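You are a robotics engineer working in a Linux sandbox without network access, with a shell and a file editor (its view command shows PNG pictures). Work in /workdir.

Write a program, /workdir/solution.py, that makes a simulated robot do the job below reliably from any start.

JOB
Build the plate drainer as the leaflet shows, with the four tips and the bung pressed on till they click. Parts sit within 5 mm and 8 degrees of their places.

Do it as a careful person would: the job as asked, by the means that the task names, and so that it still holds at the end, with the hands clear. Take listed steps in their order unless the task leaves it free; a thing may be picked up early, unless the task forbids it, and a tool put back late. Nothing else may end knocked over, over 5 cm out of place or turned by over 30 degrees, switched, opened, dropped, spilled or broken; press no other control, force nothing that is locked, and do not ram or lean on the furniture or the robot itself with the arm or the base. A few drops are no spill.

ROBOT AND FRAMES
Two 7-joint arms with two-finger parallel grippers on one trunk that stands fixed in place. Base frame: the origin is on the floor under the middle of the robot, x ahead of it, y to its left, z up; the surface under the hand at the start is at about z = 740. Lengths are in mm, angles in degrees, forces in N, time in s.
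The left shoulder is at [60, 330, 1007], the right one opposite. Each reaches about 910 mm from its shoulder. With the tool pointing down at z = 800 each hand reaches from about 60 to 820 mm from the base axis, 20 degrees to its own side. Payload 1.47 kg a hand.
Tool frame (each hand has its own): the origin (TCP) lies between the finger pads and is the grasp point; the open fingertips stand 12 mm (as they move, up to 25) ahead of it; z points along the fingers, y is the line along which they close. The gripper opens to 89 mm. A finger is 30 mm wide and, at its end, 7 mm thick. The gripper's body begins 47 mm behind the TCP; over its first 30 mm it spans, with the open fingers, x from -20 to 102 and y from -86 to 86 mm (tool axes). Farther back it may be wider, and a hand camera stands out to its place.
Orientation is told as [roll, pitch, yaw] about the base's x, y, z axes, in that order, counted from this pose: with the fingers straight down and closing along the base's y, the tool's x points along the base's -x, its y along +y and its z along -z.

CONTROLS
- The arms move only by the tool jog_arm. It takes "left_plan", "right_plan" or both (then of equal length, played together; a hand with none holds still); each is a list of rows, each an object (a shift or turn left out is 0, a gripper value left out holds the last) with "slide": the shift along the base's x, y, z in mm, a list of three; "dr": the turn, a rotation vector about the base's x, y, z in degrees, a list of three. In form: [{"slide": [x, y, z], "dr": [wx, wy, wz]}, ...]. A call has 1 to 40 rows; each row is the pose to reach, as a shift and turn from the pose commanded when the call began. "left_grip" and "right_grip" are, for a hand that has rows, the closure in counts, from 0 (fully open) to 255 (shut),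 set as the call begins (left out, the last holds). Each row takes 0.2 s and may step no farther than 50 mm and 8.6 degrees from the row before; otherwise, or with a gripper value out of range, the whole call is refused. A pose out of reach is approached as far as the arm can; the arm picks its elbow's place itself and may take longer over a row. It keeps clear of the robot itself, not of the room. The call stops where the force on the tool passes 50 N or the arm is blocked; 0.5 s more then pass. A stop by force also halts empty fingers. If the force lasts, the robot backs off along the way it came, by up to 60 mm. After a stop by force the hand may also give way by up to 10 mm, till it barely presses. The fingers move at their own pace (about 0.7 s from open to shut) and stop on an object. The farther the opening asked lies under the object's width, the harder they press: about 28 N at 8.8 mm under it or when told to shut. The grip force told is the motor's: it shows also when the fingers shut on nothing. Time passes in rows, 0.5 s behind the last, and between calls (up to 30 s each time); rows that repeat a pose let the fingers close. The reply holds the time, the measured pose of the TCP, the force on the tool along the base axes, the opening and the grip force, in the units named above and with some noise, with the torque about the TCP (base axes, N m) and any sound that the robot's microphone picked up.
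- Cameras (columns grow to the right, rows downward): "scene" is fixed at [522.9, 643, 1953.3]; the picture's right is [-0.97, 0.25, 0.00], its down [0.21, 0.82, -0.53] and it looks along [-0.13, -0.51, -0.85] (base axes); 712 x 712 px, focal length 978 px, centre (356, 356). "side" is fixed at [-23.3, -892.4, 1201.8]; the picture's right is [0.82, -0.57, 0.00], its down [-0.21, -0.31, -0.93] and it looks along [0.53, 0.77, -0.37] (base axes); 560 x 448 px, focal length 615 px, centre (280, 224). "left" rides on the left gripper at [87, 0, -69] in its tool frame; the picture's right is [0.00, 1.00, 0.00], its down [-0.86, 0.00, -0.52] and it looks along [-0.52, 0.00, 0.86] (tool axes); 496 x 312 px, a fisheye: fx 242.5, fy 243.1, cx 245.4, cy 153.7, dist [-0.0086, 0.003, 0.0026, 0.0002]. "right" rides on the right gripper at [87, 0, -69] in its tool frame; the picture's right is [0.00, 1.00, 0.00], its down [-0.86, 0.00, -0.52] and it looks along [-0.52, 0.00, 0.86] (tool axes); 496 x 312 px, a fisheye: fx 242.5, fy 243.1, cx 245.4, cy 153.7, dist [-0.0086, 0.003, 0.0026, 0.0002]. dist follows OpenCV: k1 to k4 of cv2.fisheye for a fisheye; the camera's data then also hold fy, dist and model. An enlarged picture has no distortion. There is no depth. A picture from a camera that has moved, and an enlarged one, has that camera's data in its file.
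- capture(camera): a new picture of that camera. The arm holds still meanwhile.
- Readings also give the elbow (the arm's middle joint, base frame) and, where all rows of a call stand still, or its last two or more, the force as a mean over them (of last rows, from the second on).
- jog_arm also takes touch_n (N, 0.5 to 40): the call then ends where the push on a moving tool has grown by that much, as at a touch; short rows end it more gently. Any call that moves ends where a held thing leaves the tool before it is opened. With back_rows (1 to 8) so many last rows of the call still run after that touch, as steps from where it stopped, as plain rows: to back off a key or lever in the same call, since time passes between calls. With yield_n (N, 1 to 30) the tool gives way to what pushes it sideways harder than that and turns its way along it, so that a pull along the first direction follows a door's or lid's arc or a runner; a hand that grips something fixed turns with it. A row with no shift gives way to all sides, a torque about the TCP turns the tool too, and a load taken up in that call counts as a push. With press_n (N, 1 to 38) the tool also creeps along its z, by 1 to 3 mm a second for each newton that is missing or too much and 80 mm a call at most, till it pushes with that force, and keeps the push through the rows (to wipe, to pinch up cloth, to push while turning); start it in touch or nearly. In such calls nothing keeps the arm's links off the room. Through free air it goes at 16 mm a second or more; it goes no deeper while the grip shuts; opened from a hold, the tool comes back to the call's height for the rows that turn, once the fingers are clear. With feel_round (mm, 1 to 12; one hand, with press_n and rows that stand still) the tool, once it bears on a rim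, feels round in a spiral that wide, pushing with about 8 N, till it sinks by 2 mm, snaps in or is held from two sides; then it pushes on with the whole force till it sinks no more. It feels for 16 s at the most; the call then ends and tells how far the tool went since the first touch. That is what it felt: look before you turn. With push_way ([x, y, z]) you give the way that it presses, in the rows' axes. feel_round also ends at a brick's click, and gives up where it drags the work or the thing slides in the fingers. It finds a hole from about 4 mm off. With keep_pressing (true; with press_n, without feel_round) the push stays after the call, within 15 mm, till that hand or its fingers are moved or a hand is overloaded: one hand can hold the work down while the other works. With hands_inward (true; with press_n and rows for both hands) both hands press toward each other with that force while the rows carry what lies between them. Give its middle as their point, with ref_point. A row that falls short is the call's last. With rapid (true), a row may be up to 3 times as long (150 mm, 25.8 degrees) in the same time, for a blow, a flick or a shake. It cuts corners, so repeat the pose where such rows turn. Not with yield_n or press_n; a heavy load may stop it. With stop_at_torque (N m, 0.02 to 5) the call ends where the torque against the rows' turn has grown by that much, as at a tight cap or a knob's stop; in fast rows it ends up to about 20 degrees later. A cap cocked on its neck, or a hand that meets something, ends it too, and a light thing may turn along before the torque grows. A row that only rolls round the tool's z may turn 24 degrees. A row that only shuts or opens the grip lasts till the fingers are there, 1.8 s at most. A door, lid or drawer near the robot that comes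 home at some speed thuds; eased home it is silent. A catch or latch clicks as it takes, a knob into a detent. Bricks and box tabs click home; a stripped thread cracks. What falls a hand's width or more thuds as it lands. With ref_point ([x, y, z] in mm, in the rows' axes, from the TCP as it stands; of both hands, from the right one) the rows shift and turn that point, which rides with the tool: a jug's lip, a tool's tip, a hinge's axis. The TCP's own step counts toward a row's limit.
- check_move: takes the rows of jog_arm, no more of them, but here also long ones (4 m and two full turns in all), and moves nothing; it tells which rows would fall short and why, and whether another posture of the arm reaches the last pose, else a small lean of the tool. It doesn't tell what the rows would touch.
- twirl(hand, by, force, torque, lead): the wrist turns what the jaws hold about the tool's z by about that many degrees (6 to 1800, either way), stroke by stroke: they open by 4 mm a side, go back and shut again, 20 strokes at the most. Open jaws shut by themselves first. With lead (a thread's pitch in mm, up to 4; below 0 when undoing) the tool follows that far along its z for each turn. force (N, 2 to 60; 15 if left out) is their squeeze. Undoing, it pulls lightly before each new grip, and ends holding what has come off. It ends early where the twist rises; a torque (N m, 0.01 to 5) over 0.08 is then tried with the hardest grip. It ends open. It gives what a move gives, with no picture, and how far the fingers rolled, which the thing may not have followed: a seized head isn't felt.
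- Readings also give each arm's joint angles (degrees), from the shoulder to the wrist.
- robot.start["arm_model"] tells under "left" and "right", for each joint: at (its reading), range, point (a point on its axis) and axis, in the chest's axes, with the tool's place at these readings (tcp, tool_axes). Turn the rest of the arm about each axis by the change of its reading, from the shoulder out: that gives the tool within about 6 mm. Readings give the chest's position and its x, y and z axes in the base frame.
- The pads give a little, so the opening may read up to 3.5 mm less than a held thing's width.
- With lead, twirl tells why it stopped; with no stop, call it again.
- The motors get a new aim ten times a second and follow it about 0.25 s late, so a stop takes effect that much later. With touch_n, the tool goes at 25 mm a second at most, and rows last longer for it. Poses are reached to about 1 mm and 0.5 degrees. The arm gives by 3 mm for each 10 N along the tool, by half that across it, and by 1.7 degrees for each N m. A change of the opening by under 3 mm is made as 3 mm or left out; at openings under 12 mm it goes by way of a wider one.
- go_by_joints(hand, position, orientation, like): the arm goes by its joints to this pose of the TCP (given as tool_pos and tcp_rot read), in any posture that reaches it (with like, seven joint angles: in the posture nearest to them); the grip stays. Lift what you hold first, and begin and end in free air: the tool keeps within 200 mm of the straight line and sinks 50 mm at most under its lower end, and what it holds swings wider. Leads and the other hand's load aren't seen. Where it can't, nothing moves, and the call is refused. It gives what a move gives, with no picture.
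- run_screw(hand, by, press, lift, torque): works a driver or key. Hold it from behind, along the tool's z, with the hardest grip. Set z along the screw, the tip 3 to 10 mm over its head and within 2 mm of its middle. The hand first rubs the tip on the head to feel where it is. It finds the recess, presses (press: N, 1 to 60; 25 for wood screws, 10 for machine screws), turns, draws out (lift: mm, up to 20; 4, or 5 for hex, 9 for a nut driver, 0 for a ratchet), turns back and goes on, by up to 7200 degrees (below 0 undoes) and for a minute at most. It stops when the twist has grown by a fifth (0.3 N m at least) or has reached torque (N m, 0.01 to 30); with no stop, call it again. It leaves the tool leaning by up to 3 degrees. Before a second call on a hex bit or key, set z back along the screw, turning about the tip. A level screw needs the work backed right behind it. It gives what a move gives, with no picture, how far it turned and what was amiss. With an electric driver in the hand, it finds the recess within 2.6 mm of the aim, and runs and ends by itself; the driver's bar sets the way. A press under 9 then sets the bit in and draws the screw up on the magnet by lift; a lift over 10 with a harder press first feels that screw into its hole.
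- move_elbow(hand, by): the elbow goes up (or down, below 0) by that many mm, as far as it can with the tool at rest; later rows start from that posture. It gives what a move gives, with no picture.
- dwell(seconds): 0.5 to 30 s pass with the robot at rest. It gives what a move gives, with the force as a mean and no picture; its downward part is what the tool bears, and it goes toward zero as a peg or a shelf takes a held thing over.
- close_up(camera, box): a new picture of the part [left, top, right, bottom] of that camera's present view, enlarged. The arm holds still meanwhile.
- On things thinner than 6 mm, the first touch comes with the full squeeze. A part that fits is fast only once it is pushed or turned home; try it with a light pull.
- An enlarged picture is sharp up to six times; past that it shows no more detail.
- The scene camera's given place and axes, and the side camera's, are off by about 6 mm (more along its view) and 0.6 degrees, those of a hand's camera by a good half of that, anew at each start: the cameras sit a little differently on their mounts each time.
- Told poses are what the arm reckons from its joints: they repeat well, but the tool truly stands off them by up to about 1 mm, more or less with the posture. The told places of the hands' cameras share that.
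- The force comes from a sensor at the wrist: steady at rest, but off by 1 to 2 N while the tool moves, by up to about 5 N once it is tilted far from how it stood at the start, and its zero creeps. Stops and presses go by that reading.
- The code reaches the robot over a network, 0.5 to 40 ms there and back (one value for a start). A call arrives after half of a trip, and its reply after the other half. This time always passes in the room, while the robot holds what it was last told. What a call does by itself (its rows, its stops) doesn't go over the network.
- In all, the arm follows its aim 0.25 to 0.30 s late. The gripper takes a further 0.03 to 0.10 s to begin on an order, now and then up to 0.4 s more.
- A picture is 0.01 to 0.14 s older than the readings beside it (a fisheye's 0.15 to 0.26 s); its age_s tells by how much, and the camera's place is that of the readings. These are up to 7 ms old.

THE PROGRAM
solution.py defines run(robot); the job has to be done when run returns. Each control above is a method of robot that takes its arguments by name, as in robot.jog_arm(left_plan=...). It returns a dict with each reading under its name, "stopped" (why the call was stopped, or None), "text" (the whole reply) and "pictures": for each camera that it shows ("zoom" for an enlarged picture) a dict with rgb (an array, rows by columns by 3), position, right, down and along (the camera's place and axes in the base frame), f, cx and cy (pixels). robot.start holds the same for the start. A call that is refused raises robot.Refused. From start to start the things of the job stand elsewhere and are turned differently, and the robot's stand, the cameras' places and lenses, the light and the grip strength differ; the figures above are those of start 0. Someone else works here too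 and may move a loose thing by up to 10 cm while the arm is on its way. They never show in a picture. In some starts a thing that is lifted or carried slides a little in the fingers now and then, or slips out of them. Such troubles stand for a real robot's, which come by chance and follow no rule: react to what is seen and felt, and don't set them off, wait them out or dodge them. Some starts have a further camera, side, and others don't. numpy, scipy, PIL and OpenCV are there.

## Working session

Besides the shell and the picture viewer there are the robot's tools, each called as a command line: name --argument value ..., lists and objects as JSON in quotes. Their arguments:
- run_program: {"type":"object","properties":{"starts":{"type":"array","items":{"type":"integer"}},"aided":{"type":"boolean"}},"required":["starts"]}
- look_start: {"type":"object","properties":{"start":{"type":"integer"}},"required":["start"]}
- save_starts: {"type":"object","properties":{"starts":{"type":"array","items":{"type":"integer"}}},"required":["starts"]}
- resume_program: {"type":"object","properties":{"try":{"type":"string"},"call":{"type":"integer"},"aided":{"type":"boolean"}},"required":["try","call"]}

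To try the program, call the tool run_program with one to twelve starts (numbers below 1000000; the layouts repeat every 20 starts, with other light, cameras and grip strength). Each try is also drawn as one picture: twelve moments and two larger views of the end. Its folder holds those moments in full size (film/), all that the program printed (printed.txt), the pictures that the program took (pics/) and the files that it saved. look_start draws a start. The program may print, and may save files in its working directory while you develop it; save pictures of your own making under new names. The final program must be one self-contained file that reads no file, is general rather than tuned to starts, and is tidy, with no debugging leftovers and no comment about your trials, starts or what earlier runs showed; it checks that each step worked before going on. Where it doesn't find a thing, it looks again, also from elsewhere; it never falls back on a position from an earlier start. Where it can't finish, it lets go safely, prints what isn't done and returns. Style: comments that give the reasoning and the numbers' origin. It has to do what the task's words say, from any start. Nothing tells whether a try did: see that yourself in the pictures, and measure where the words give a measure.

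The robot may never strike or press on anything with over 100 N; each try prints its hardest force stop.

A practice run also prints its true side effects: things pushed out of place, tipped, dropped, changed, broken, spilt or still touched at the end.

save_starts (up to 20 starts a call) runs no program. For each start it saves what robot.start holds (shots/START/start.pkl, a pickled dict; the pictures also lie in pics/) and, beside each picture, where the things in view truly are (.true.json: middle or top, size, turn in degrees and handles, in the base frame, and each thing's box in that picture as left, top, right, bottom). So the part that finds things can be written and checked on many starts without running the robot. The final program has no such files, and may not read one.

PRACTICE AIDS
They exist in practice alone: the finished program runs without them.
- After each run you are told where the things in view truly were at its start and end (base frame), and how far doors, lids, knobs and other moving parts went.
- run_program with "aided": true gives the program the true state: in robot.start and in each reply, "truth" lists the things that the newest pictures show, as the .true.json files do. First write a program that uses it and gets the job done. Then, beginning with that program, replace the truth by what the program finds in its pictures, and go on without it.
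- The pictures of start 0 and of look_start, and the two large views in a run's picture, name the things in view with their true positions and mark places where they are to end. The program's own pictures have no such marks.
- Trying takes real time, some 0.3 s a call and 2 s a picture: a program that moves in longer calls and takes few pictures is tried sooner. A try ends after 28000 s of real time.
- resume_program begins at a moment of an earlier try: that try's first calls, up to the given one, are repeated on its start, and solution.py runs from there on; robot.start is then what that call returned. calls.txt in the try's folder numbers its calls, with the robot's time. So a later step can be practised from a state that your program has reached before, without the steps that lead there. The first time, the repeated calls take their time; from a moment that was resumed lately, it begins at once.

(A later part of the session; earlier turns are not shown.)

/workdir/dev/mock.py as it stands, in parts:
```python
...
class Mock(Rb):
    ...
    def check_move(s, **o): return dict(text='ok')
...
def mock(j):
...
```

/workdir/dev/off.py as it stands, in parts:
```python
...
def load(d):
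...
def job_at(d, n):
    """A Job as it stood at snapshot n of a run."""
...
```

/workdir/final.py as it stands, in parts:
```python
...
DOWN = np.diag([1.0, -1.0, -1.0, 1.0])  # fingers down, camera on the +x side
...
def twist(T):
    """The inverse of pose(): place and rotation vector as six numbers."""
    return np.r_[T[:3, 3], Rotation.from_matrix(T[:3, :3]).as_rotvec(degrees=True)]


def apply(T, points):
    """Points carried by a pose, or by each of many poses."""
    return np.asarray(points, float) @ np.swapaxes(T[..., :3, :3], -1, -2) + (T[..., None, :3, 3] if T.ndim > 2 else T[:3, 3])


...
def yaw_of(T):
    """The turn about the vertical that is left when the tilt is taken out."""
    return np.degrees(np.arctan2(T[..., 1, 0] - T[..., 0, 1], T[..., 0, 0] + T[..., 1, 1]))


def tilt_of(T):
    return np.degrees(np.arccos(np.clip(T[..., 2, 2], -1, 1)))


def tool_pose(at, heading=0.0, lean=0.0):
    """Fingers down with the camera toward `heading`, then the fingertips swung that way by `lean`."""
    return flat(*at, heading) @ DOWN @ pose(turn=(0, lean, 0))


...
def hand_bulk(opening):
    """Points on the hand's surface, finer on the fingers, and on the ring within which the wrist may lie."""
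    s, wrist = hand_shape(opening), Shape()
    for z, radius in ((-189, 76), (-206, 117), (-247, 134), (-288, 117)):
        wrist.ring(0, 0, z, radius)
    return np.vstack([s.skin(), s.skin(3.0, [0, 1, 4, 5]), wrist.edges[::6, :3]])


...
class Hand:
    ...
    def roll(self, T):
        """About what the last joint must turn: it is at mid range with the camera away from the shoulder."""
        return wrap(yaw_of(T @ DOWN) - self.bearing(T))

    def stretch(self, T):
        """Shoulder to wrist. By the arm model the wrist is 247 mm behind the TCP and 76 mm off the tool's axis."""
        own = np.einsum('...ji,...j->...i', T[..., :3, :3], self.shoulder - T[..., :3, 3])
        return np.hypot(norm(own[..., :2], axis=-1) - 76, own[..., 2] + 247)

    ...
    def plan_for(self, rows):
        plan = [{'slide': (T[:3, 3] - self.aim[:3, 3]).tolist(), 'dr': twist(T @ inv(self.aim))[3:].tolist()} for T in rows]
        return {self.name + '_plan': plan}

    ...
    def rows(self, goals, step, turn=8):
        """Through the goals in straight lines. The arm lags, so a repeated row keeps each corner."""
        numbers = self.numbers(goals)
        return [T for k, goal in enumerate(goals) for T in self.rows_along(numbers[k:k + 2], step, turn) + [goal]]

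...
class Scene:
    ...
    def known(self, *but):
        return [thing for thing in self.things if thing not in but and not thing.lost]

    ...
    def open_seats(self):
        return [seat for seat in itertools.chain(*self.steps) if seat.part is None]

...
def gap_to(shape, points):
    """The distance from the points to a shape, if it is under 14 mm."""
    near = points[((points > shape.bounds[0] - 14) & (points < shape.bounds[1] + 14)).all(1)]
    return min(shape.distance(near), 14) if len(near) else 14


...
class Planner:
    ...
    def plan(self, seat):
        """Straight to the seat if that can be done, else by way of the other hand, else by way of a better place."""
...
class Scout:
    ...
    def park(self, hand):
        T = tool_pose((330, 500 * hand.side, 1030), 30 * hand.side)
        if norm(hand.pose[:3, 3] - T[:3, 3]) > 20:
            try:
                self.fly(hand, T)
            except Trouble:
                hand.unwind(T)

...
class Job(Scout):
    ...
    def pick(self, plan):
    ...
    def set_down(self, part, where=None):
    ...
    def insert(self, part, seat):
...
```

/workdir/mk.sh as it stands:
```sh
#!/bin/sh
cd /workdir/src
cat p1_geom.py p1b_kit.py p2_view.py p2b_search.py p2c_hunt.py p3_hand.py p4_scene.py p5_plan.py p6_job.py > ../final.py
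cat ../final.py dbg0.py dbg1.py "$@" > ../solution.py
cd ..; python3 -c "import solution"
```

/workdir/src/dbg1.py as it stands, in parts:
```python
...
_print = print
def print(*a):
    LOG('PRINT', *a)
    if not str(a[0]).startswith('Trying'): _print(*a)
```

```bash
cd /workdir && f=runs/021_start12/log.txt; n=$(grep -n "thud" $f | head -1 | cut -d: -f1); sed -n "$((n-26)),$((n+2))p" $f | cut -c1-260; echo ------; f=runs/021_start1/log.txt; n=$(grep -n "right hand did not arrive" $f | head -1 | cut -d: -f1); sed -n "$((n-32)),$((n+22))p" $f | grep -v "look\|fit " | cut -c1-260
```

```text
     fallen bung [90, 91, 92, 93] sup 0.13 n 429 [656.2, -164.5, 839.5] tilt 7
     fallen bung [90, 91, 92, 93] sup 0.16 n 300 [659.6, -163.6, 757.9] tilt 7
   r t445.6 n4 [590.7, -178.3, 909.1] hd140 ln0 miss [0.4, -0.1, -0.1, -0.1, 0.1, -0.1] F [0.2, -0.1, -0.1] op 88.8 st499 el1254 j7 -139  
   look v094 right locate bung
   r t449.0 n14 [722.7, -96.5, 912.4] hd40 ln15 miss [0.3, -0.4, -0.1, 0.3, 0.0, 0.1] F [0.2, 0.0, 0.0] op 88.8 st584 el1166 j7 -46  
   look v095 right locate bung
   r t452.5 n14 [664.3, -228.8, 909.3] hd-60 ln0 miss [0.5, 0.0, -0.3, 0.0, 0.0, 0.1] F [0.2, 0.0, 0.1] op 88.8 st557 el1163 j7 42  
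   look v096 right locate bung
     fallen bung [94, 95, 96] sup 0.67 n 316 [667.7, -158.9, 765.8] tilt 54
     fallen bung [94, 95, 96] sup 0.67 n 316 [667.7, -158.8, 765.8] tilt 54
   FOUND bung [668.0, -159.0, 766.0] tilt 54 fallen
== plan bung t=452
   snap 12
   plan right cost 8.5 lean 69 at [660.0, -164.0, 759.0] w 24 world lean 15 SETDOWN 8.1s
== pick bung t=452
   r t476.9 n13 [667.4, -158.6, 911.8] hd32 ln15 miss [-0.0, -0.4, 0.5, 0.2, -0.2, -0.0] F [0.0, 0.1, 0.1] op 34.8 st513 el1215 j7 -46  
   look v097 right pick bung
     fit bung [97] sup 0.80 n 102 [-0.3, 0.6, -0.3, 0.2, 0.0, 0.0]
   r t478.4 n4 [666.8, -159.4, 835.9] hd32 ln15 miss [-0.3, 0.5, -0.3, 0.1, -0.2, -0.1] F [0.2, -0.4, -0.1] op 34.8 st499 el1190 j7 -51  
   look v098 right pick bung
     fit bung [98] sup 0.84 n 96 [-0.3, -0.5, -0.1, 0.2, 0.0, -0.0]
   r t479.7 n3 [666.9, -159.1, 815.7] hd31 ln15 miss [0.0, -0.3, 0.1, -0.2, -0.0, 0.2] F [0.4, -0.3, 0.1] op 34.8 st497 el1181 j7 -52  
   r t482.3 n10 [667.2, -159.4, 779.8] hd31 ln15 miss [0.2, 0.2, 0.1, -0.2, -0.0, 0.2] F [0.1, -0.2, 0.1] op 34.8 st496 el1168 j7 -54 {'touch_n': 3} 
   r t483.5 n2 [667.1, -159.8, 779.6] hd31 ln15 miss [-0.2, 0.4, 0.2, -0.0, -0.0, -0.2] F [-0.2, -0.8, -0.1] op 25.2 st496 el1168 j7 -54  
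== set_down bung t=484
   r t488.9 n21 [446.1, 24.4, 817.0] hd67 ln39 miss [-2.4, -4.0, -0.7, 0.9, -0.3, 0.3] F [-5.9, -2.1, 0.9] op 25.2 st327 el1268 j7 -115  
   r t492.3 n14 [434.2, 151.8, 778.7] hd90 ln56 miss [0.9, 4.2, 0.2, -0.9, 0.5, -0.3] F [0.6, -0.4, -0.3] op 25.2 st414 el1206 j7 -137  ['heard: thud, thud, thud, thud']
   r t493.3 n2 [430.7, 151.5, 778.7] hd90 ln55 miss [0.8, 0.7, -0.1, 0.1, 0.0, -0.1] F [0.4, -0.4, -0.3] op 25.2 st413 el1207 j7 -136  
   r t495.1 n7 [430.3, 150.7, 766.7] hd90 ln55 miss [3.6, 0.3, -3.0, 0.1, 0.0, -0.1] F [0.4, -0.2, 0.1] op 25.2 st416 el1200 j7 -137 {'touch_n': 3} ['stopped in row 6 (right hand): the force on the tool changed by as much as was asked; the ']
------
     fallen prong [126, 127, 128, 129] sup 0.66 n 340 [505.1, 104.0, 803.4] tilt 180
     fallen prong [126, 127, 128, 129] sup 0.26 n 352 [514.9, 95.0, 790.2] tilt 43
     fallen prong [126, 127, 128, 129] sup 0.29 n 422 [510.0, 99.4, 795.2] tilt 16
     fallen prong [126, 127, 128, 129] sup 0.21 n 373 [491.1, 117.9, 820.9] tilt 42
     fallen prong [126, 127, 128, 129] sup 0.52 n 415 [505.1, 104.1, 814.6] tilt 0
     fallen prong [126, 127, 128, 129] sup 0.58 n 384 [505.1, 104.0, 804.7] tilt 0
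     fallen prong [126, 127, 128, 129] sup 0.08 n 391 [504.4, 39.7, 806.4] tilt 1
     fallen prong [126, 127, 128, 129] sup 0.10 n 302 [503.0, -28.0, 806.4] tilt 2
   l t720.1 n7 [441.0, 175.6, 908.8] hd-160 ln0 miss [-0.3, 0.2, 0.2, 0.2, 0.0, 0.1] F [0.3, -0.6, -0.2] op 88.3 st366 el1115 j7 -90  
   l t723.1 n12 [526.0, 43.8, 908.9] hd-80 ln0 miss [0.4, -0.0, 0.1, 0.1, -0.2, -0.1] F [-0.2, 0.1, -0.7] op 88.3 st494 el1163 j7 -13  
   l t726.9 n16 [547.0, 152.7, 909.3] hd40 ln0 miss [0.8, -0.2, -0.3, -0.1, 0.2, 0.1] F [-0.2, -0.6, -0.5] op 88.3 st466 el1229 j7 88  
     fallen prong [130, 131, 132] sup 0.91 n 239 [505.0, 104.0, 803.4] tilt 180
     fallen prong [130, 131, 132] sup 0.91 n 239 [505.0, 104.0, 803.4] tilt 180
   FOUND prong [505.0, 104.0, 803.0] tilt 180 fallen
== plan prong t=727
   snap 25
   plan left cost 14.0 lean 165 at [505.0, 104.0, 860.0] w 10 world lean 15 HANDOVER 4.4s
== pick prong t=727
   l t734.4 n10 [507.4, 102.0, 912.3] hd-29 ln15 miss [-0.4, 0.4, 0.1, -0.1, -0.3, -0.2] F [-0.1, -0.3, -0.4] op 20.3 st520 el1180 j7 29  
   l t735.6 n3 [508.1, 102.0, 894.0] hd-29 ln15 miss [0.4, 0.3, 0.2, 0.1, 0.2, 0.2] F [0.1, -0.6, -0.5] op 20.3 st513 el1175 j7 29  
   l t739.6 n17 [508.6, 102.2, 824.3] hd-29 ln15 miss [0.5, 0.0, -0.5, -0.1, 0.1, -0.2] F [0.1, -0.6, -0.4] op 20.3 st498 el1148 j7 32 {'touch_n': 3} 
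   l t740.8 n2 [508.6, 102.2, 824.3] hd-29 ln15 miss [0.2, 0.0, -0.3, -0.0, 0.1, -0.1] F [0.0, -0.7, -0.3] op 9.9 st498 el1148 j7 32  
== hand_over prong t=741
   l t746.2 n21 [464.9, -71.8, 954.4] hd-55 ln70 miss [-0.3, 0.9, 0.0, 0.2, -0.1, 0.1] F [-0.5, 1.3, -1.9] op 9.9 st318 el1057 j7 72  
   l t747.5 n4 [464.6, -69.1, 972.6] hd-55 ln71 miss [-0.6, 0.1, -0.1, 0.2, -0.0, 0.2] F [-0.6, 1.4, -1.7] op 9.9 st316 el1072 j7 72  
   r t748.9 n11 [412.2, -400.4, 1024.7] hd-41 ln27 miss [-0.7, 189.9, -86.0, -18.6, 41.6, -11.9] F [-0.1, -0.2, -0.2] op 23.7 st469 el1235 j7 -141  ['right hand out of reach, approached as far as the arm can: row 4 (row 4: joint 5, 6 at its']
   r t749.7 n7 [412.2, -400.6, 1024.7] hd-41 ln27 miss [-0.7, 190.0, -86.2, -18.6, 41.7, -12.1] F [-0.2, -0.1, 0.4] op 23.7 st468 el1235 j7 -141  ['right hand out of reach, approached as far as the arm can: row 1 (row 1: joint 5, 6 at its']
!! TROUBLE in hand_over the right hand did not arrive (out of reach)
PRINT Trying again: the right hand did not arrive (out of reach).
== set_down prong t=750
   r t751.3 n5 [329.6, -500.2, 1030.6] hd-30 ln0 miss [-0.2, 0.4, -0.6, -0.1, 0.1, -0.1] F [-0.1, 0.3, 0.3] op 23.7 st363 el1298 j7 -170  
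   l t755.8 n21 [372.9, -91.4, 810.6] hd2 ln53 miss [29.3, 77.3, 55.7, -24.4, 6.7, 16.7] F [0.3, 1.3, -1.2] op 9.9 st361 el911 j7 106  ['left hand out of reach, approached as far as the arm can: row 16 (row 16: joint 1 at its e']
!! TROUBLE in set_down jog_arm was refused: row 1 steps farther than a row can; nothing moved
PRINT Trying again: jog_arm was refused: row 1 steps farther than a row can; nothing moved.
== set_down prong t=756
   l t757.7 n13 [372.4, -90.3, 809.7] hd3 ln53 miss [57.5, 112.1, 40.7, -24.1, 6.8, 16.4] F [-0.4, 1.3, -0.9] op 9.9 st361 el890 j7 103  ['left hand out of reach, approached as far as the arm can: row 3 (row 3: joint 1, 2 at its ']
   l t758.4 n5 [369.9, -87.2, 809.6] hd3 ln53 miss [57.0, 108.1, 40.3, -23.7, 6.8, 16.0] F [-0.1, 1.3, -1.4] op 9.9 st359 el880 j7 101  ['left hand out of reach, approached as far as the arm can: row 1 (row 1: joint 1, 2 at its ']
!! TROUBLE in set_down the left hand did not arrive (out of reach)
PRINT Trying again: the left hand did not arrive (out of reach).
== set_down prong t=758
   l t760.5 n14 [352.0, -80.4, 805.1] hd3 ln53 miss [45.3, 93.3, 34.9, -23.7, 6.9, 16.0] F [-0.1, 1.0, -1.1] op 9.9 st348 el883 j7 104  ['left hand out of reach, approached as far as the arm can: row 4 (row 4: joint 1, 2 at its ']
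   l t761.2 n5 [351.0, -78.3, 803.7] hd4 ln53 miss [44.4, 91.0, 36.0, -23.7, 6.4, 15.9] F [0.2, 1.3, -1.0] op 9.9 st346 el881 j7 104  ['left hand out of reach, approached as far as the arm can: row 1 (row 1: joint 1, 2 at its ']
!! TROUBLE in set_down the left hand did not arrive (out of reach)
PRINT Trying again: the left hand did not arrive (out of reach).
== set_down prong t=761
   l t763.1 n12 [347.3, -77.8, 803.7] hd4 ln53 miss [42.3, 88.7, 33.9, -23.7, 6.4, 15.9] F [-0.5, 1.1, -1.2] op 9.9 st345 el881 j7 105  ['left hand out of reach, approached as far as the arm can: row 3 (row 3: joint 1, 2 at its ']
   l t763.8 n5 [346.0, -75.0, 803.6] hd4 ln53 miss [42.5, 85.6, 34.2, -23.4, 6.4, 15.7] F [-0.2, 0.9, -1.3] op 9.9 st343 el881 j7 105  ['left hand out of reach, approached as far as the arm can: row 1 (row 1: joint 1, 2 at its ']
!! TROUBLE in set_down the left hand did not arrive (out of reach)
PRINT Trying again: the left hand did not arrive (out of reach).
== set_down prong t=764
```

```bash
cd /workdir && grep -h CALL runs/021_start{1,11,13}/log.txt | cut -c1-520 | awk 'NR%2==1'
```

```text
   CALL check_move [175.3, -29.4, -111.3, 109.3, -30.7, 62.8, 116.3] left hand would fall short: row 4, 5, 6, 7, 8, 9 (row 4: joint 1 at its end (1 is at the shoulder); short by 25.0 mm and 35.0 degrees; another posture of the arm reaches the last pose)
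   CALL check_move [175.5, -75.2, -83.8, 80.6, -76.0, 98.3, 77.5] left hand would fall short: row 3, 4, 5, 6 (row 3: joint 1 at its end (1 is at the shoulder); short by 155.0 mm and 1.0 degrees; another posture of the arm reaches the last pose)
   CALL check_move [175.5, -75.2, -83.8, 80.6, -76.0, 98.3, 77.5] left hand would fall short: row 3, 4, 5, 6, 7, 8, 9 (row 3: joint 1 at its end (1 is at the shoulder); short by 30.0 mm and 26.0 degrees; another posture of the arm reaches the last pose)
   CALL check_move [175.5, -75.2, -83.8, 80.6, -76.0, 98.3, 77.5] left hand would fall short: row 3, 4, 5, 6 (row 3: joint 1 at its end (1 is at the shoulder); short by 128.0 mm and 31.0 degrees; another posture of the arm reaches the last pose)
   CALL check_move [-105.6, 42.5, 111.2, 112.5, 140.7, -86.8, -135.4] right hand would fall short: row 5, 6, 7, 8 (row 5: joint 6 at its end (1 is at the shoulder); short by 24.0 mm and 3.0 degrees; another posture of the arm reaches the last pose)
   CALL check_move [-105.6, 42.5, 111.2, 112.5, 140.7, -86.8, -135.4] right hand would fall short: row 5, 6, 7 (row 5: joint 6 at its end (1 is at the shoulder); short by 25.0 mm and 2.0 degrees; another posture of the arm reaches the last pose)
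   CALL check_move [-105.6, 42.5, 111.2, 112.5, 140.7, -86.8, -135.4] right hand would fall short: row 5, 6, 7, 8 (row 5: joint 6 at its end (1 is at the shoulder); short by 26.0 mm and 1.0 degrees; another posture of the arm reaches the last pose)
   CALL check_move [-29.4, 54.1, 92.6, 111.9, 125.5, -79.4, -125.2] right hand would fall short: row 4, 5, 6, 7 (row 4: joint 6 at its end (1 is at the shoulder); short by 29.0 mm and 6.0 degrees; another posture of the arm reaches the last pose)
```

```bash
cd /workdir && ls runs/021_start12 | grep -v "^v[0-9]" ; ls runs/021_start12/film; cat dev/sf.py | head -30; grep -n "" runs/021_start12/calls.txt | sed -n '330,345p' | cut -c1-150; cat > tmp/x2.py <<'E'
import sys; sys.path.insert(0,'dev')
from mock import *
j,S=job_at('runs/021_start12',12)
m=mock(j)
for h,T in zip(j.hands,S['hands']):
    h.state[h.name+'_tool_pos']=T[:3,3]; h.state[h.name+'_tcp_rot']=Rotation.from_matrix(T[:3,:3]*(-1,1,-1)).as_euler('xyz',degrees=True); h.aim=h.pose; h.state[h.name+'_joint angles']=[0]*6+[h.roll(T)*h.roll_sign]
seat=j.scene.open_seats()[0]; p=j.planner.plan(seat); j.pick(p); m.rows.clear(); j.set_down(p.part,p.via)
for h,T,_ in m.rows[:40]:
    P=apply(T,hand_bulk(25)); g=[(gap_to(t.kind.shape,apply(inv(t.pose),P)),t.kind.name) for t in j.scene.known(p.part)]
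    print(h.name,T[:3,3],'hd%.0f ln%.0f'%(yaw_of(T@DOWN),tilt_of(T@DOWN)),min(g),'%.0f'%h.stretch(T))
E
python3 tmp/x2.py
```

```text
calls.txt
film
film.png
fits.pks
log.txt
pics
printed.txt
snaps.pks
solution.py
views.pks
00_0s.png
01_40s.png
02_82s.png
03_135s.png
04_202s.png
05_284s.png
06_394s.png
07_567s.png
08_809s.png
09_963s.png
10_1134s.png
11_1324s.png
"""sf.py run view... : draws the fits that used these views"""
import sys; sys.path.insert(0,'/workdir/dev')
from off import *
def show(d, ns, sc=1.5, cols=3, out='/workdir/tmp/a.png', plain=False):
    d = glob.glob('/workdir/runs/'+d)[0]
    L = pk(d, 'views'); F = pk(d, 'fits')
    K = {k.name: k for k in [LEAFLET, BASE, RAIL, HOOP, BUNG, PRONG, TIP, HOLDER, DIVIDER] + [s[0] for s in KIT if s[2]]}
    ims = []
    for n in ns:
        e = L[n]; h = FH(); h.pose, h.opening, h.mount = e['tool'], e['opening'], e['mount']
        v = View(h, dict(e['pic'], rgb=cv2.imread(d + '/v%03d.png' % n)[:, :, ::-1].copy()))
        im = draw(v, [] if plain else [(K[f['name']].shape, f['out']) for f in F if n in f['views'] and f['name'] in K], sc)
        cv2.putText(im, '%d %s' % (n, e['tag']), (4, 14), 0, .5, (0, 255, 255), 1); ims.append(im)
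    sheet(ims, cols, out)
if __name__ == '__main__':
    a = sys.argv[1:]; plain = '-p' in a; a = [x for x in a if x != '-p']
    show(a[0], [int(x) for x in a[3:]], float(a[1]), int(a[2]), plain=plain)
330:330 554.4 s jog_arm
331:331 554.5 s capture
332:332 556.3 s jog_arm
333:333 559.4 s jog_arm
334:334 561.6 s jog_arm
335:335 561.6 s capture
336:336 563.2 s jog_arm
337:337 563.3 s capture
338:338 564.9 s jog_arm
339:339 567.1 s jog_arm
340:340 567.1 s capture
341:341 568.7 s jog_arm
342:342 568.8 s capture
343:343 578.7 s jog_arm
344:344 581.1 s jog_arm
345:345 581.1 s capture
right [ 667.53 -158.97  791.34] hd32 ln15 (np.float64(4.831463719862814), 'base') 496
right [ 667.53 -158.97  803.06] hd32 ln15 (14, 'base') 497
right [ 667.53 -158.97  803.06] hd32 ln15 (14, 'base') 497
right [ 646.32 -159.67  803.06] hd32 ln15 (14, 'base') 476
right [ 625.11 -159.84  803.06] hd32 ln15 (14, 'base') 455
right [ 603.9  -159.34  803.06] hd32 ln15 (14, 'base') 435
right [ 582.73 -157.97  803.06] hd32 ln15 (14, 'base') 415
right [ 561.68 -155.48  803.25] hd32 ln15 (14, 'base') 396
right [ 541.14 -151.65  806.77] hd32 ln15 (14, 'base') 378
right [ 520.71 -145.98  806.77] hd32 ln15 (14, 'base') 359
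right [ 501.02 -138.13  806.77] hd35 ln17 (14, 'base') 337
right [ 482.61 -127.66  806.76] hd38 ln19 (14, 'base') 317
right [ 466.79 -113.77  805.01] hd41 ln22 (14, 'base') 301
right [454.46 -96.66 804.48] hd45 ln24 (14, 'base') 291
right [447.17 -79.79 795.67] hd49 ln27 (14, 'base') 287
right [442.78 -59.53 791.61] hd53 ln29 (14, 'base') 289
right [441.79 -40.31 784.8 ] hd56 ln32 (14, 'base') 296
right [443.04 -19.36 786.4 ] hd60 ln34 (14, 'base') 305
right [445.73  -0.03 790.5 ] hd63 ln37 (14, 'base') 316
right [447.5    9.5  809.37] hd65 ln38 (14, 'base') 319
right [450.82  25.05 817.62] hd67 ln40 (14, 'base') 329
right [452.7   33.18 837.13] hd69 ln41 (14, 'base') 333
right [456.83  50.3  847.48] hd72 ln43 (14, 'base') 346
right [461.42  69.54 854.68] hd76 ln45 (14, 'base') 361
right [465.56  89.75 858.36] hd80 ln48 (14, 'base') 378
right [467.81 110.54 860.62] hd85 ln51 (14, 'base') 397
right [465.05 131.28 860.  ] hd90 ln55 (14, 'base') 414
right [453.66 145.29 851.71] hd90 ln55 (14, 'base') 414
right [441.93 149.56 834.6 ] hd90 ln55 (14, 'base') 410
right [430.   150.94 817.13] hd90 ln55 (14, 'base') 404
right [430.   150.94 817.13] hd90 ln55 (14, 'base') 404
right [430.   150.94 804.07] hd90 ln55 (14, 'base') 407
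right [430.   150.94 791.01] hd90 ln55 (np.float64(12.08811468354211), 'hoop') 409
right [430.   150.94 777.95] hd90 ln55 (np.float64(3.002096630177729), 'hoop') 412
right [430.   150.94 777.95] hd90 ln55 (np.float64(3.0020966301776997), 'hoop') 412
right [430.   150.94 775.28] hd90 ln55 (np.float64(2.3468405306645885), 'hoop') 413
right [430.   150.94 772.61] hd90 ln55 (np.float64(2.781761733586736), 'hoop') 414
right [430.   150.94 769.95] hd90 ln55 (np.float64(1.8716625224740455), 'hoop') 415
right [430.   150.94 767.28] hd90 ln55 (np.float64(0.7553163660375639), 'hoop') 415
right [430.   150.94 764.61] hd90 ln55 (np.float64(1.5858705769106654), 'hoop') 416
```

```bash
cd /workdir && python3 - <<'E'
import pickle,numpy as np
np.set_printoptions(suppress=True,precision=2,linewidth=170)
s=pickle.load(open('shots/0/start.pkl','rb'))
for h in ('left','right'):
    m=s['arm_model'][h]
    for k in m: print(h,k,m[k])
for st in range(20):
    try: s=pickle.load(open('shots/%d/start.pkl'%st,'rb'))
    except: continue
    print(st,s['left_joint angles'],s['right_joint angles'],s['chest position'])
E
grep -h "out of reach, appr" runs/02[01]_*/log.txt | grep -o "hd.*" | sed 's/miss.*st\([0-9]\)/st\1/; s/hand out of reach, approached as far as the arm can//' | cut -c1-120 | head -40
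```

```text
left at [10.43, 6.69, 22.68, 106.78, -2.97, 67.03, -145.87]
left range [[-175.0, 175.0], [-116.0, 118.0], [-175.0, 175.0], [-3.0, 181.0], [-175.0, 175.0], [-95.0, 178.0], [-175.0, 175.0]]
left point [[60.0, 330.0, 0.0], [60.0, 330.0, 0.0], [93.6, 323.8, 291.0], [137.2, 295.2, 285.4], [425.6, 104.8, 223.2], [425.6, 104.8, 223.2], [488.8, 62.3, 126.3]]
left axis [[0.0, 0.0, -1.0], [0.1811, 0.9835, 0.0], [-0.1145, 0.0211, -0.9932], [0.5436, 0.8381, -0.0449], [-0.763, 0.5158, 0.3896], [0.561, 0.8278, 0.0028], [-0.0022, -0.0019, 1.0]]
left slides [False, False, False, False, False, False, False]
left tcp [489.1, 62.6, -23.5]
left tool_axes [[-1.0, -0.0001, -0.0022], [-0.0001, 1.0, 0.0019], [0.0022, 0.0019, -1.0]]
right at [74.0, -39.96, -43.58, 127.76, -26.44, 84.19, -139.24]
right range [[-175.0, 175.0], [-116.0, 118.0], [-175.0, 175.0], [-3.0, 181.0], [-175.0, 175.0], [-95.0, 178.0], [-175.0, 175.0]]
right point [[60.0, -330.0, 0.0], [60.0, -330.0, 0.0], [8.1, -510.9, 224.6], [50.9, -492.9, 249.0], [336.8, -291.8, 283.3], [336.8, -291.8, 283.3], [394.3, -242.2, 186.3]]
right axis [[0.0, 0.0, 1.0], [-0.9612, 0.2757, 0.0], [-0.1771, -0.6174, 0.7664], [-0.5507, 0.7076, 0.4428], [0.7533, 0.6498, -0.1015], [-0.6532, 0.7572, -0.0002], [0.0, -0.0003, -1.0]]
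right slides [False, False, False, False, False, False, False]
right tcp [394.3, -242.2, 36.5]
right tool_axes [[-1.0, -0.0004, 0.0], [-0.0004, 1.0, -0.0003], [0.0, -0.0003, -1.0]]
0 [10.4, 6.7, 22.7, 106.8, -3.0, 67.0, -145.9] [74.0, -40.0, -43.6, 127.8, -26.4, 84.2, -139.2] [-0.1, 0.1, 1007.1]
1 [97.3, -50.0, -63.4, 119.3, -43.3, 89.0, -133.8] [38.9, -7.0, -10.3, 120.7, -1.4, 66.1, -150.7] [-0.1, -0.1, 1007.0]
2 [-26.0, 19.2, 43.3, 94.8, -13.8, 71.4, -159.9] [80.1, -31.5, -45.4, 116.9, -21.9, 86.7, -139.4] [-0.2, -0.1, 1007.0]
3 [55.4, -9.5, -25.7, 115.5, -4.2, 73.1, -148.6] [76.6, -37.9, -44.4, 124.5, -25.6, 85.0, -138.7] [-0.1, 0.1, 1007.1]
4 [-82.4, 63.2, 110.8, 116.7, -56.9, 94.6, -139.3] [42.6, -7.4, -13.9, 120.3, -1.9, 66.9, -150.4] [-0.0, -0.2, 1007.1]
5 [37.9, -20.4, -15.1, 120.2, -5.3, 79.5, -155.3] [83.5, -18.9, -52.3, 123.7, -15.9, 68.8, -141.5] [0.2, -0.1, 1006.9]
6 [38.2, -19.8, -15.8, 127.1, -5.5, 72.1, -155.0] [80.7, -31.3, -46.8, 119.5, -22.4, 83.6, -138.9] [-0.0, -0.1, 1007.0]
7 [-34.5, -13.6, 15.8, 123.0, 3.9, 70.1, 159.6] [23.4, 15.8, 17.2, 86.2, -4.8, 78.7, -139.1] [-0.1, -0.2, 1007.0]
8 [63.7, -53.2, -42.5, 124.5, -33.0, 98.5, -150.4] [26.5, 9.9, 14.0, 103.5, -2.5, 67.1, -138.9] [0.1, 0.0, 1007.2]
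9 [38.0, -20.1, -15.0, 120.0, -5.2, 79.6, -155.2] [83.4, -17.2, -49.5, 113.1, -13.3, 78.6, -142.1] [0.0, -0.2, 1006.9]
10 [37.6, -22.0, -15.7, 123.3, -5.9, 78.0, -155.7] [83.2, -20.6, -51.7, 123.3, -17.0, 70.8, -140.9] [0.1, -0.1, 1007.0]
11 [51.4, -8.1, -22.1, 118.8, -3.3, 68.7, -149.3] [90.1, -46.0, -55.5, 118.9, -36.4, 91.1, -136.0] [-0.1, -0.1, 1007.0]
12 [74.0, -25.1, -50.3, 121.6, -19.7, 75.8, -148.5] [85.6, -23.3, -51.0, 116.5, -18.4, 79.3, -139.5] [-0.0, 0.0, 1007.2]
13 [70.1, -25.3, -41.5, 125.1, -17.0, 75.0, -144.0] [45.5, -14.2, -7.1, 116.4, -1.7, 77.6, -141.0] [0.0, -0.1, 1007.1]
14 [-67.7, -28.7, 38.5, 121.8, 17.5, 81.8, 144.6] [13.4, 1.8, 21.8, 105.8, -0.8, 72.6, -144.7] [0.1, -0.0, 1006.9]
15 [103.4, -59.1, -68.9, 99.2, -55.3, 103.0, -147.4] [29.3, -0.1, 4.1, 110.4, 0.0, 69.7, -146.6] [0.1, 0.0, 1007.0]
16 [37.8, -20.7, -15.1, 120.0, -5.4, 80.2, -155.5] [42.4, -7.8, -13.3, 116.8, -1.9, 70.8, -150.2] [-0.2, -0.2, 1006.8]
17 [96.0, -25.0, -70.9, 117.8, -24.8, 72.4, -145.2] [115.0, -43.5, -87.3, 95.6, -43.5, 87.8, -149.2] [0.1, 0.2, 1006.8]
18 [-84.4, -17.2, 58.1, 105.6, 14.6, 83.9, 151.0] [40.8, -12.5, -2.1, 115.2, -0.5, 77.3, -141.1] [-0.0, -0.1, 1006.9]
19 [9.4, 0.5, 6.7, 113.6, 0.0, 65.9, -163.9] [92.4, -44.2, -55.0, 117.8, -34.8, 91.0, -134.0] [-0.1, 0.0, 1006.9]
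hd-64 ln0 st577 el1096 j7 4  ['left : row 15 (row 15: joint 1 at its e']
hd-64 ln0 st578 el1097 j7 5  ['left : row 1 (row 1: joint 1 at its end']
hd-128 ln24 st432 el1102 j7 -24  ['left : row 8 (row 8: joint 1 at its end']
hd-129 ln24 st432 el1102 j7 -24  ['left : row 1 (row 1: joint 1 at its end']
hd-69 ln0 st579 el1107 j7 -1  ['left : row 15 (row 15: joint 1 at its e']
hd-68 ln0 st579 el1107 j7 0  ['left : row 1 (row 1: joint 1 at its end']
hd-136 ln24 st452 el1137 j7 -36  ['left : row 6 (row 6: joint 1 at its end']
hd-136 ln24 st452 el1134 j7 -36  ['left : row 1 (row 1: joint 1 at its end']
hd-136 ln24 st452 el1134 j7 -36  ['left : row 3 (row 3: joint 1 at its end']
hd-136 ln24 st453 el1134 j7 -36  ['left : row 1 (row 1: joint 1 at its end']
hd-71 ln1 st580 el1097 j7 -2  ['left : row 15 (row 15: joint 1 at its e']
hd-70 ln0 st579 el1097 j7 -1  ['left : row 1 (row 1: joint 1 at its end']
hd-136 ln24 st452 el1142 j7 -37  ['left : row 5 (row 5: joint 1 at its end']
hd-136 ln24 st452 el1149 j7 -38  ['left : row 1 (row 1: joint 1 at its end']
hd-136 ln24 st452 el1149 j7 -38  ['left : row 3 (row 3: joint 1 at its end']
hd-135 ln24 st451 el1150 j7 -37  ['left : row 1 (row 1: joint 1 at its end']
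hd-69 ln0 st577 el1098 j7 -0  ['left : row 15 (row 15: joint 1 at its e']
hd-68 ln0 st577 el1099 j7 1  ['left : row 1 (row 1: joint 1 at its end']
hd-136 ln24 st451 el1130 j7 -35  ['left : row 5 (row 5: joint 1 at its end']
hd-136 ln24 st451 el1136 j7 -36  ['left : row 1 (row 1: joint 1 at its end']
hd-136 ln24 st452 el1136 j7 -36  ['left : row 3 (row 3: joint 1 at its end']
hd-135 ln24 st450 el1138 j7 -35  ['left : row 1 (row 1: joint 1 at its end']
hd-154 ln0 st456 el1182 j7 -53  ['left : row 4 (row 4: joint 1 at its end']
hd-153 ln0 st458 el1182 j7 -52  ['left : row 1 (row 1: joint 1 at its end']
hd-4 ln0 st516 el1134 j7 84  ['left : row 7 (row 7: joint 1 at its end']
hd-5 ln0 st515 el1133 j7 83  ['left : row 1 (row 1: joint 1 at its end']
hd-12 ln0 st513 el1140 j7 76  ['left : row 2 (row 2: joint 1 at its end']
hd-14 ln0 st513 el1145 j7 73  ['left : row 1 (row 1: joint 1 at its end']
hd-155 ln0 st458 el1198 j7 -56  ['left : row 4 (row 4: joint 1 at its end']
hd-154 ln0 st458 el1194 j7 -55  ['left : row 1 (row 1: joint 1 at its end']
hd-41 ln27 st469 el1235 j7 -141  ['right : row 4 (row 4: joint 5, 6 at its']
hd-41 ln27 st468 el1235 j7 -141  ['right : row 1 (row 1: joint 5, 6 at its']
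hd2 ln53 st361 el911 j7 106  ['left : row 16 (row 16: joint 1 at its e']
hd3 ln53 st361 el890 j7 103  ['left : row 3 (row 3: joint 1, 2 at its ']
hd3 ln53 st359 el880 j7 101  ['left : row 1 (row 1: joint 1, 2 at its ']
hd3 ln53 st348 el883 j7 104  ['left : row 4 (row 4: joint 1, 2 at its ']
hd4 ln53 st346 el881 j7 104  ['left : row 1 (row 1: joint 1, 2 at its ']
hd4 ln53 st345 el881 j7 105  ['left : row 3 (row 3: joint 1, 2 at its ']
hd4 ln53 st343 el881 j7 105  ['left : row 1 (row 1: joint 1, 2 at its ']
hd4 ln53 st342 el880 j7 106  ['left : row 3 (row 3: joint 1, 2 at its ']
```

```bash
cd /workdir && grep -n "stretch\|\.roll(\|roll_sign\|bearing(\|easy_posture" src/*.py | grep -v "^src/p3_hand" | cut -c1-170; f=runs/021_start1/log.txt; n=$(grep -n "FOUND prong \[478" $f | cut -d: -f1); sed -n "$((n-22)),$((n))p" $f | grep -v "^   [lr] t" | cut -c1-200; sed -n "$((n)),$((n+70))p" $f | grep "fit\|LOWER\|==" | cut -c1-150
```

```text
src/dbg0.py:23:        'F', s[h + '_ft_force'], 'op', s[h + '_opening'], 'st%.0f el%.0f j7 %.0f' % (self.stretch(self.pose), s[h + '_elbow'][2], s[h + '_joint angles'][6]
src/e_survey.py:23:        heads = sorted([yaw + 90 * k for k in range(4)], key=lambda a: abs(h.roll(tool_pose(c, a))))[:3]
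src/e_survey.py:24:        heads.sort(key=lambda a: h.roll(tool_pose(c, a)))
src/e_survey.py:27:            while h.stretch(T) > 625: T[:2, 3] += (h.shoulder - T[:3, 3])[:2] * .02
src/e_survey.py:29:        a = min((yaw, yaw + 180), key=lambda a: abs(h.roll(tool_pose(c, a))))
src/e_survey.py:31:        while h.stretch(T) > 630: T[:2, 3] += (h.shoulder - T[:3, 3])[:2] * .02
src/p6_job.py:74:        for T in stops[::-1 if hand.roll(hand.aim) > 0 else 1]:
src/p6_job.py:111:            lengthways = min(sides[:2], key=lambda T: abs(hand.roll(T))) @ pose((30, 0, 0))
src/p6_job.py:113:            for T in sorted(sorted(sides, key=lambda T: abs(hand.roll(T)))[:3], key=hand.roll) + [lengthways]:
src/p6_job.py:138:            hand.easy_posture = hand.state[hand.name + '_joint angles']
   look v113 right locate prong
   look v114 right locate prong
   look v115 right locate prong
   guesses [('0.42', [479, -97, 810]), ('0.37', [480, -97, 799]), ('0.35', [480, -96, 823])]
     fallen prong [112, 113, 114, 115] sup 0.59 n 452 [478.8, -99.1, 810.0] tilt 180
     fallen prong [112, 113, 114, 115] sup 0.70 n 405 [479.0, -99.2, 794.9] tilt 180
     fallen prong [112, 113, 114, 115] sup 0.50 n 478 [478.8, -99.1, 825.2] tilt 1
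     fallen prong [112, 113, 114, 115] sup 0.19 n 262 [503.6, -45.8, 895.9] tilt 5
     fallen prong [112, 113, 114, 115] sup 0.13 n 337 [451.1, -177.1, 800.0] tilt 3
     fallen prong [112, 113, 114, 115] sup 0.10 n 287 [503.2, 105.2, 802.9] tilt 3
     fallen prong [112, 113, 114, 115] sup 0.09 n 253 [510.9, 41.2, 801.5] tilt 1
     fallen prong [112, 113, 114, 115] sup 0.05 n 328 [504.8, -23.0, 801.9] tilt 1
   look v116 right locate prong
   look v117 right locate prong
   look v118 right locate prong
     fallen prong [116, 117, 118] sup 0.90 n 307 [478.1, -99.6, 794.5] tilt 180
     fallen prong [116, 117, 118] sup 0.90 n 307 [478.1, -99.6, 794.5] tilt 180
   FOUND prong [478.0, -100.0, 797.0] tilt 180 fallen
== plan prong t=644
== pick prong t=644
     fit prong [119] sup 0.84 n 102 [-0.5, 0.5, 0.2, 0.2, -0.0, -0.0]
== hand_over prong t=660
     fit prong [120, 121] sup 0.72 n 77 [0.2, -0.1, 2.2, -0.0, 0.3, -0.1]
     fit prong [122, 123] sup 0.73 n 72 [0.2, 0.0, 0.2, 0.1, -0.1, -0.0]
== insert prong t=683
     fit base [124] sup 0.82 n 650 [-0.6, -0.6, 1.0, -0.1, -0.2, -0.2]
     fit base [124, 125] sup 0.81 n 697 [0.1, -0.0, 1.0, -0.1, -0.1, -0.0]
     fit prong [125] sup 0.78 n 74 [0.4, -0.0, 0.1, 0.0, 0.3, 0.0]
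     fit prong [125] sup 0.82 n 65 [2.5, -0.4, 1.5, -0.2, -1.4, -0.0]
   LOWER touched True left 8.8 of 22.0
   LOWER touched True left 8.7 of 22.0
   LOWER touched True left 9.0 of 22.0
== locate prong t=701
```

View /workdir/start0/pics/000_scene.png

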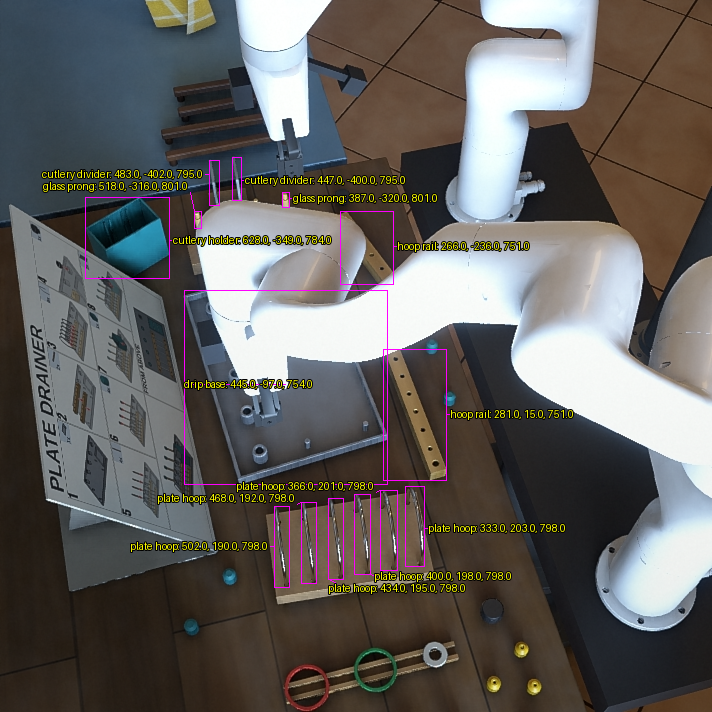

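```bash
cd /workdir && cat src/p2c_hunt.py; sed -n '/^class Fit/,/^def shift_over/p' src/p2_view.py; sed -n 1,32p src/p2b_search.py
```

```text
# ---------------------------------------------------------------- finding a part that fell

class Volume:
    """What several wide views show of a lost part in the space round a place; all that is known is left out.

    Each voxel holds a matrix M, such that t M t tells how well an edge along t is seen there, and
    how much of the part's colour is seen there.
    """
    STEP = 3.0

    def __init__(self, views, place, kind, scene):
        self.kind, self.scene, self.terrain = kind, scene, widened(scene.terrain(), 5)
        self.shells = [kind.shape.shell(grow, 60) for grow in (-2.5, 6)]
        self.corner = np.array([place[0] - 156, place[1] - 156, TABLE - 3])
        points = self.corner + self.STEP * np.moveaxis(np.indices((105, 105, 50)), 0, -1)
        total = 0
        for view in views:
            pixels = np.float32(view.project(points)).reshape(105, -1, 2)
            total = total + np.dstack([cv2.remap(layer, pixels, None, cv2.INTER_LINEAR) for layer in self.layers_of(view)])
        total = total.reshape(105, 105, 50, -1)
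        total = total[..., :-1] / np.maximum(total[..., -1:], 0.6 * len(views))
        self.edges, self.colour = total[..., :9].reshape(105, 105, 50, 3, 3), total[..., 9]

    def layers_of(self, view):
        known, colour = self.scene.known(), self.kind.colour
        rays, eye = view.rays(), view.camera[:3, 3]
        ground = eye + rays * (TABLE - eye[2]) / np.minimum(rays[..., 2:], -0.05)
        clear = view.clear_of([thing.points for thing in known if thing.kind is LEAFLET])  # it pictures all the parts
        clear *= 1 - read(widened(self.scene.clutter, 8), ground)
        dx, dy, noise = slopes_of(view.rgb)
        xx, yy, xy = (cv2.GaussianBlur((a * b).sum(2), (0, 0), 0.8) for a, b in ((dx, dx), (dy, dy), (dx, dy)))
        strength = clear * np.hypot(xx - yy, 2 * xy) / (xx + yy + (2 * noise) ** 2)
        share = clear * colour_shares(view.rgb, view.hand.grey).get(colour, 0.0)
        for thing in known:
            for pixel in Outline(view, thing.kind.shape, thing.pose, thing.pose, []).pixels:
                cv2.circle(strength, np.rint(pixel).astype(int), 2, 0, -1)
            if thing.kind.colour == colour:
                cv2.fillConvexPoly(share, cv2.convexHull(np.rint(view.project(thing.points)).astype(np.int32)), 0)
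        # An edge in the picture lies in a plane through the camera; M favours the directions in that plane.
        angle = np.arctan2(2 * xy, xx - yy)[..., None] / 2
        normal = unit(np.cross(rays, np.gradient(rays, axis=0) * np.cos(angle) - np.gradient(rays, axis=1) * np.sin(angle)))
        matrix = strength[..., None, None] * (np.eye(3) - 3 * normal[..., None] * normal[..., None, :])
        layers = [*np.moveaxis(matrix.reshape(*strength.shape, 9), 2, 0), share, clear]
        return [cv2.GaussianBlur(np.float32(layer), (0, 0), 1.6) for layer in layers]

    def voxels(self, points):
        index = np.clip(np.rint((points - self.corner) / self.STEP).astype(int), 0, np.array(self.colour.shape) - 1)
        return tuple(np.moveaxis(index, -1, 0))

    def score(self, edges, poses):
        """How well these outline points match at each pose. Sinking into the table or floating in the air counts against it."""
        points, tangents = apply(poses, edges[:, :3]), edges[:, 3:6] @ np.swapaxes(poses[:, :3, :3], 1, 2)
        rim = points + edges[:, 6:] * unit(np.cross(tangents, Z))  # all views are from above
        score = np.einsum('npi,npij,npj->n', tangents, self.edges[self.voxels(rim)], tangents, optimize=True) / len(edges)
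        if self.kind.colour:  # its colour should fill it and end round it
            inner, outer = (self.colour[self.voxels(apply(poses, shell))] for shell in self.shells)
            score = 0.7 * (score + inner.mean(1) - (outer ** 2).mean(1))
        floating = np.maximum(-lift_needed(self.terrain, rim) - 9, 0)
        return score - 0.03 * np.maximum(TABLE - 2 - rim[..., 2].min(1), 0) - 0.01 * floating

    def guesses(self, count):
        """Lay the shape along strong edges in all ways, then improve the best poses by ever smaller random steps."""
        shape, random = self.kind.shape, np.random.default_rng(0)
        edges = shape.edges[random.permutation(len(shape.edges))[:70]]
        strength = norm(self.edges, axis=(3, 4)) / 2.45 + 0.4 * self.colour
        peaks = np.argwhere((strength == maximum_filter(strength, 3)) & (strength > 0.1))
        peaks = peaks[np.argsort(-strength[tuple(peaks.T)])[:300]]
        if not len(peaks):
            return []
        # Views from above leave the vertical always possible, so level directions get a head start.
        along = np.linalg.eigh(self.edges[tuple(peaks.T)] - 0.1 * np.outer(Z, Z))[1][..., 2]
        n = 40000
        peak, edge = random.integers(len(peaks), size=n), shape.edges[random.integers(len(shape.edges), size=n)]
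        direction = unit(along[peak] * random.choice([-1, 1], (n, 1)) * np.c_[np.ones((n, 2)), random.integers(2, size=n)])
        turn = Rotation.from_rotvec(direction * random.uniform(0, 2 * np.pi, (n, 1))) \
            * Rotation.from_rotvec(np.pi * unit(direction + edge[:, 3:6]))
        middles = self.corner + self.STEP * peaks[peak] + turn.apply(shape.middle - edge[:, :3])

        def poses_of(turn, middles):
            poses = np.tile(np.eye(4), (len(middles), 1, 1))
            poses[:, :3, :3], poses[:, :3, 3] = turn.as_matrix(), middles - turn.apply(shape.middle)
            return poses

        score = self.score(edges[:35], poses_of(turn, middles))
        for keep, shift in ((1000, 5), (500, 4), (250, 3), (200, 3), (150, 2), (100, 2), (100, 1), (100, 1)):
            best = np.repeat(np.argsort(-score)[:keep], 16)
            step = shift * random.normal(size=(keep, 16, 6)) * random.random((keep, 16, 1))
            step[:, 0] = 0
            step = step.reshape(-1, 6)
            turn = turn[best] * Rotation.from_rotvec(step[:, 3:] / np.maximum(shape.reach, 8))
            middles = middles[best] + step[:, :3]
            score = self.score(edges, poses_of(turn, middles))
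            best = score.reshape(keep, 16).argmax(1) + 16 * np.arange(keep)
            turn, middles, score = turn[best], middles[best], score[best]
        poses, found = poses_of(turn, middles), []
        for k in np.argsort(-score):
            if len(found) < count and all(norm(middles[k] - middles[other]) > 10 for other in found):
                found.append(k)
        return [(score[k], poses[k]) for k in found]


def fit_fallen(kind, T, views, others, shift, twins=()):
    """The best fit near `T`, of the part itself and of each of these other ways to lie."""
    shape = kind.shape
    if twins is ANY_SIDE:
        T = pose(apply(T, shape.middle) - shape.middle)
    play = np.r_[(shift,) * 3, np.minimum(np.degrees(shift / shape.reach), 12)] * (1, 1, 1, 1, 1, kind.turns == 2)
    fits = [Fit(shape, T @ kind.about_middle(turn), views, play, others=others) for turn in [(0, 0, 0), *twins]]
    return max(fits, key=lambda fit: fit.support * (fit.seen > 12))
class Fit:
    """The pose near `T` at which a shape matches the views best.

    `play` is how far it may be off (one standard deviation): shifts along and turns about `axes`.
    `support` is the share of the expected outline that is really there, and `information` the
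    inverse covariance that the pictures alone give.
    """

    def __init__(self, shape, T, views, play, axes=None, others=()):
        self.axes = T @ pose(shape.edges[:, :3].mean(0)) if axes is None else axes
        self.shape, self.first, self.views, self.others = shape, T, views, others
        self.play, self.change = np.maximum(play, 1e-3), np.zeros(6)
        self.support, self.seen, self.information = 0.0, 0, np.zeros((6, 6))
        self.sample()
        for reach in (1.6, 1.1, 0.8, 0.7):
            self.refine(reach)

    @property
    def pose(self):
        return self.axes @ pose(self.change[:3], self.change[3:]) @ inv(self.axes) @ self.first

    def outlines(self):
        T, axes = self.pose, self.axes @ pose(self.change[:3])
        found = [Outline(view, self.shape, T, axes, self.others) for view in self.views]
        return [outline for outline in found if len(outline.pixels) > 3]

    def sample(self):
        """Try poses all over the play, so that refining does not settle on a neighbouring edge."""
        tables = []
        for o in self.outlines():
            span = int(min(3 * norm(o.shifts * self.play, axis=1).max(), 150)) + 3
            few = slice(None, None, 1 + len(o.pixels) // 400)
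            likeness = o.view.profiles(o.pixels[few], o.normals[few], np.arange(-span, span + 1.0))[1]
            tables.append((likeness, o.shifts[few], span, np.median(o.scale)))
        random = np.random.default_rng(0)
        for spread, blur in ((1.2, 0.8), (0.5, 0.5), (0.2, 0.3)) if tables else ():
            tries = np.vstack([self.change, self.change + spread * self.play * random.normal(size=(2500, 6))])
            score = []
            for likeness, shifts, span, scale in tables:
                smooth = cv2.GaussianBlur(likeness, (0, 1), max(blur * scale, 0.7))
                columns = np.clip(np.rint(tries @ shifts.T).astype(int) + span, 0, 2 * span)
                score.append(smooth[np.arange(len(shifts)), columns])
            self.change = tries[(np.hstack(score).mean(1) - 0.003 * ((tries / self.play) ** 2).sum(1)).argmax()]

    def refine(self, reach):
        outlines = self.outlines()
        if not outlines:
            return
        offset, clear = map(np.concatenate, zip(*(o.nearest_edges(reach) for o in outlines)))
        shifts, scale = np.vstack([o.shifts for o in outlines]), np.concatenate([o.scale for o in outlines])
        # Neighbouring points share their errors (chamfers, blur), so each counts as good to 0.6 mm only.
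        trust = clear / (1 + (0.6 * scale) ** 2)
        step = np.zeros(6)
        for _ in range(6):
            miss = (offset - shifts @ step) / np.maximum(0.35 * reach * scale, 0.5)
            weighted = shifts.T * trust / (1 + miss ** 2)
            self.information = weighted @ shifts
            step = np.linalg.solve(self.information + np.diag(self.play ** -2.0),
                                   weighted @ offset - self.change / self.play ** 2)
        self.change = self.change + step
        self.seen, self.support = len(clear), np.mean(clear / (1 + (miss / 2.5) ** 4))


def shift_over_hole(view, shape, T, hole):


# ---------------------------------------------------------------- searching the table

CELL = 2.5  # about one pixel of a wide picture at the table's far corners
GRID = np.stack(np.meshgrid(np.arange(110, 950, CELL), np.arange(-640, 660, CELL)), -1)


def cells_of(points):
    return np.clip(np.rint((points[..., :2] - GRID[0, 0]) / CELL), 0, np.array(GRID.shape[1::-1]) - 1).astype(np.int32)


def read(layer, points):
    cells = cells_of(points)
    return layer[cells[..., 1], cells[..., 0]]


def paint(layer, points, value):
    return cv2.fillConvexPoly(layer, cv2.convexHull(cells_of(points).reshape(-1, 2)), value)


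def widened(layer, by):
    return cv2.dilate(layer, cv2.getStructuringElement(cv2.MORPH_ELLIPSE, (2 * round(by / CELL) + 1,) * 2))


def colour_shares(rgb, grey):
    """How much each pixel, taken relative to the base's grey, is of each colour (0 to 1).

    The limits lie between what the kit and the table show under all lights: the table has the
    stands' hue at half their brightness, and the blue bench is a paler teal than the tips.
    """
    rgb = (rgb + np.float32(4)) / np.float32(grey)
```

```bash
cd /workdir && cat > src/e_joints.py <<'E'
def run(robot):
    j = Job(robot)
    for h in j.hands: j.park(h)
    def go(h, T, like):
        a = Rotation.from_matrix(T[:3, :3] * (-1, 1, -1)).as_euler('xyz', degrees=True); t = h.state['t']
        try: h.state.update(robot.go_by_joints(hand=h.name, position=T[:3, 3].tolist(), orientation=a.tolist(), like=like))
        except robot.Refused as e: _print('REFUSED', e); return
        h.aim = h.pose
        _print(h.name, like, '->', h.state[h.name + '_joint angles'], 'dt %.1f' % (h.state['t'] - t), np.round(twist(inv(T) @ h.pose), 1).tolist(), h.state['stopped'], [l[:150] for l in h.state['text'].split('\n') if not l.startswith(('left_', 'right_', 'chest', 't:'))])
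    easy = [-32, -20, 0, 120, 0, 70, 0]
    for h in j.hands:
        P = tool_pose((330, 500 * h.side, 1030), 30 * h.side)
        _print(h.name, h.state[h.name + '_joint angles'])
        go(h, P, easy)
        go(h, P, [170, 20, -170, 120, 0, 70, 0]); go(h, P, easy)
        go(h, P, [-32, -20, 0, 120, 170, -70, 170]); go(h, P, easy)
        go(h, tool_pose((520, 100 * h.side, 960), 0), [175, -75, -84, 80, -76, 98, 77]); go(h, P, easy)
        go(h, tool_pose((420, 60 * h.side, 980), -50 * h.side, 60), [-100, 42, 111, 112, 140, -86, -135]); go(h, P, easy)
        _print(robot.check_move(**h.plan_for([tool_pose((1000, 0, 960))]))['text'])
E
./mk.sh e_joints.py
```

```text
(no output)
```

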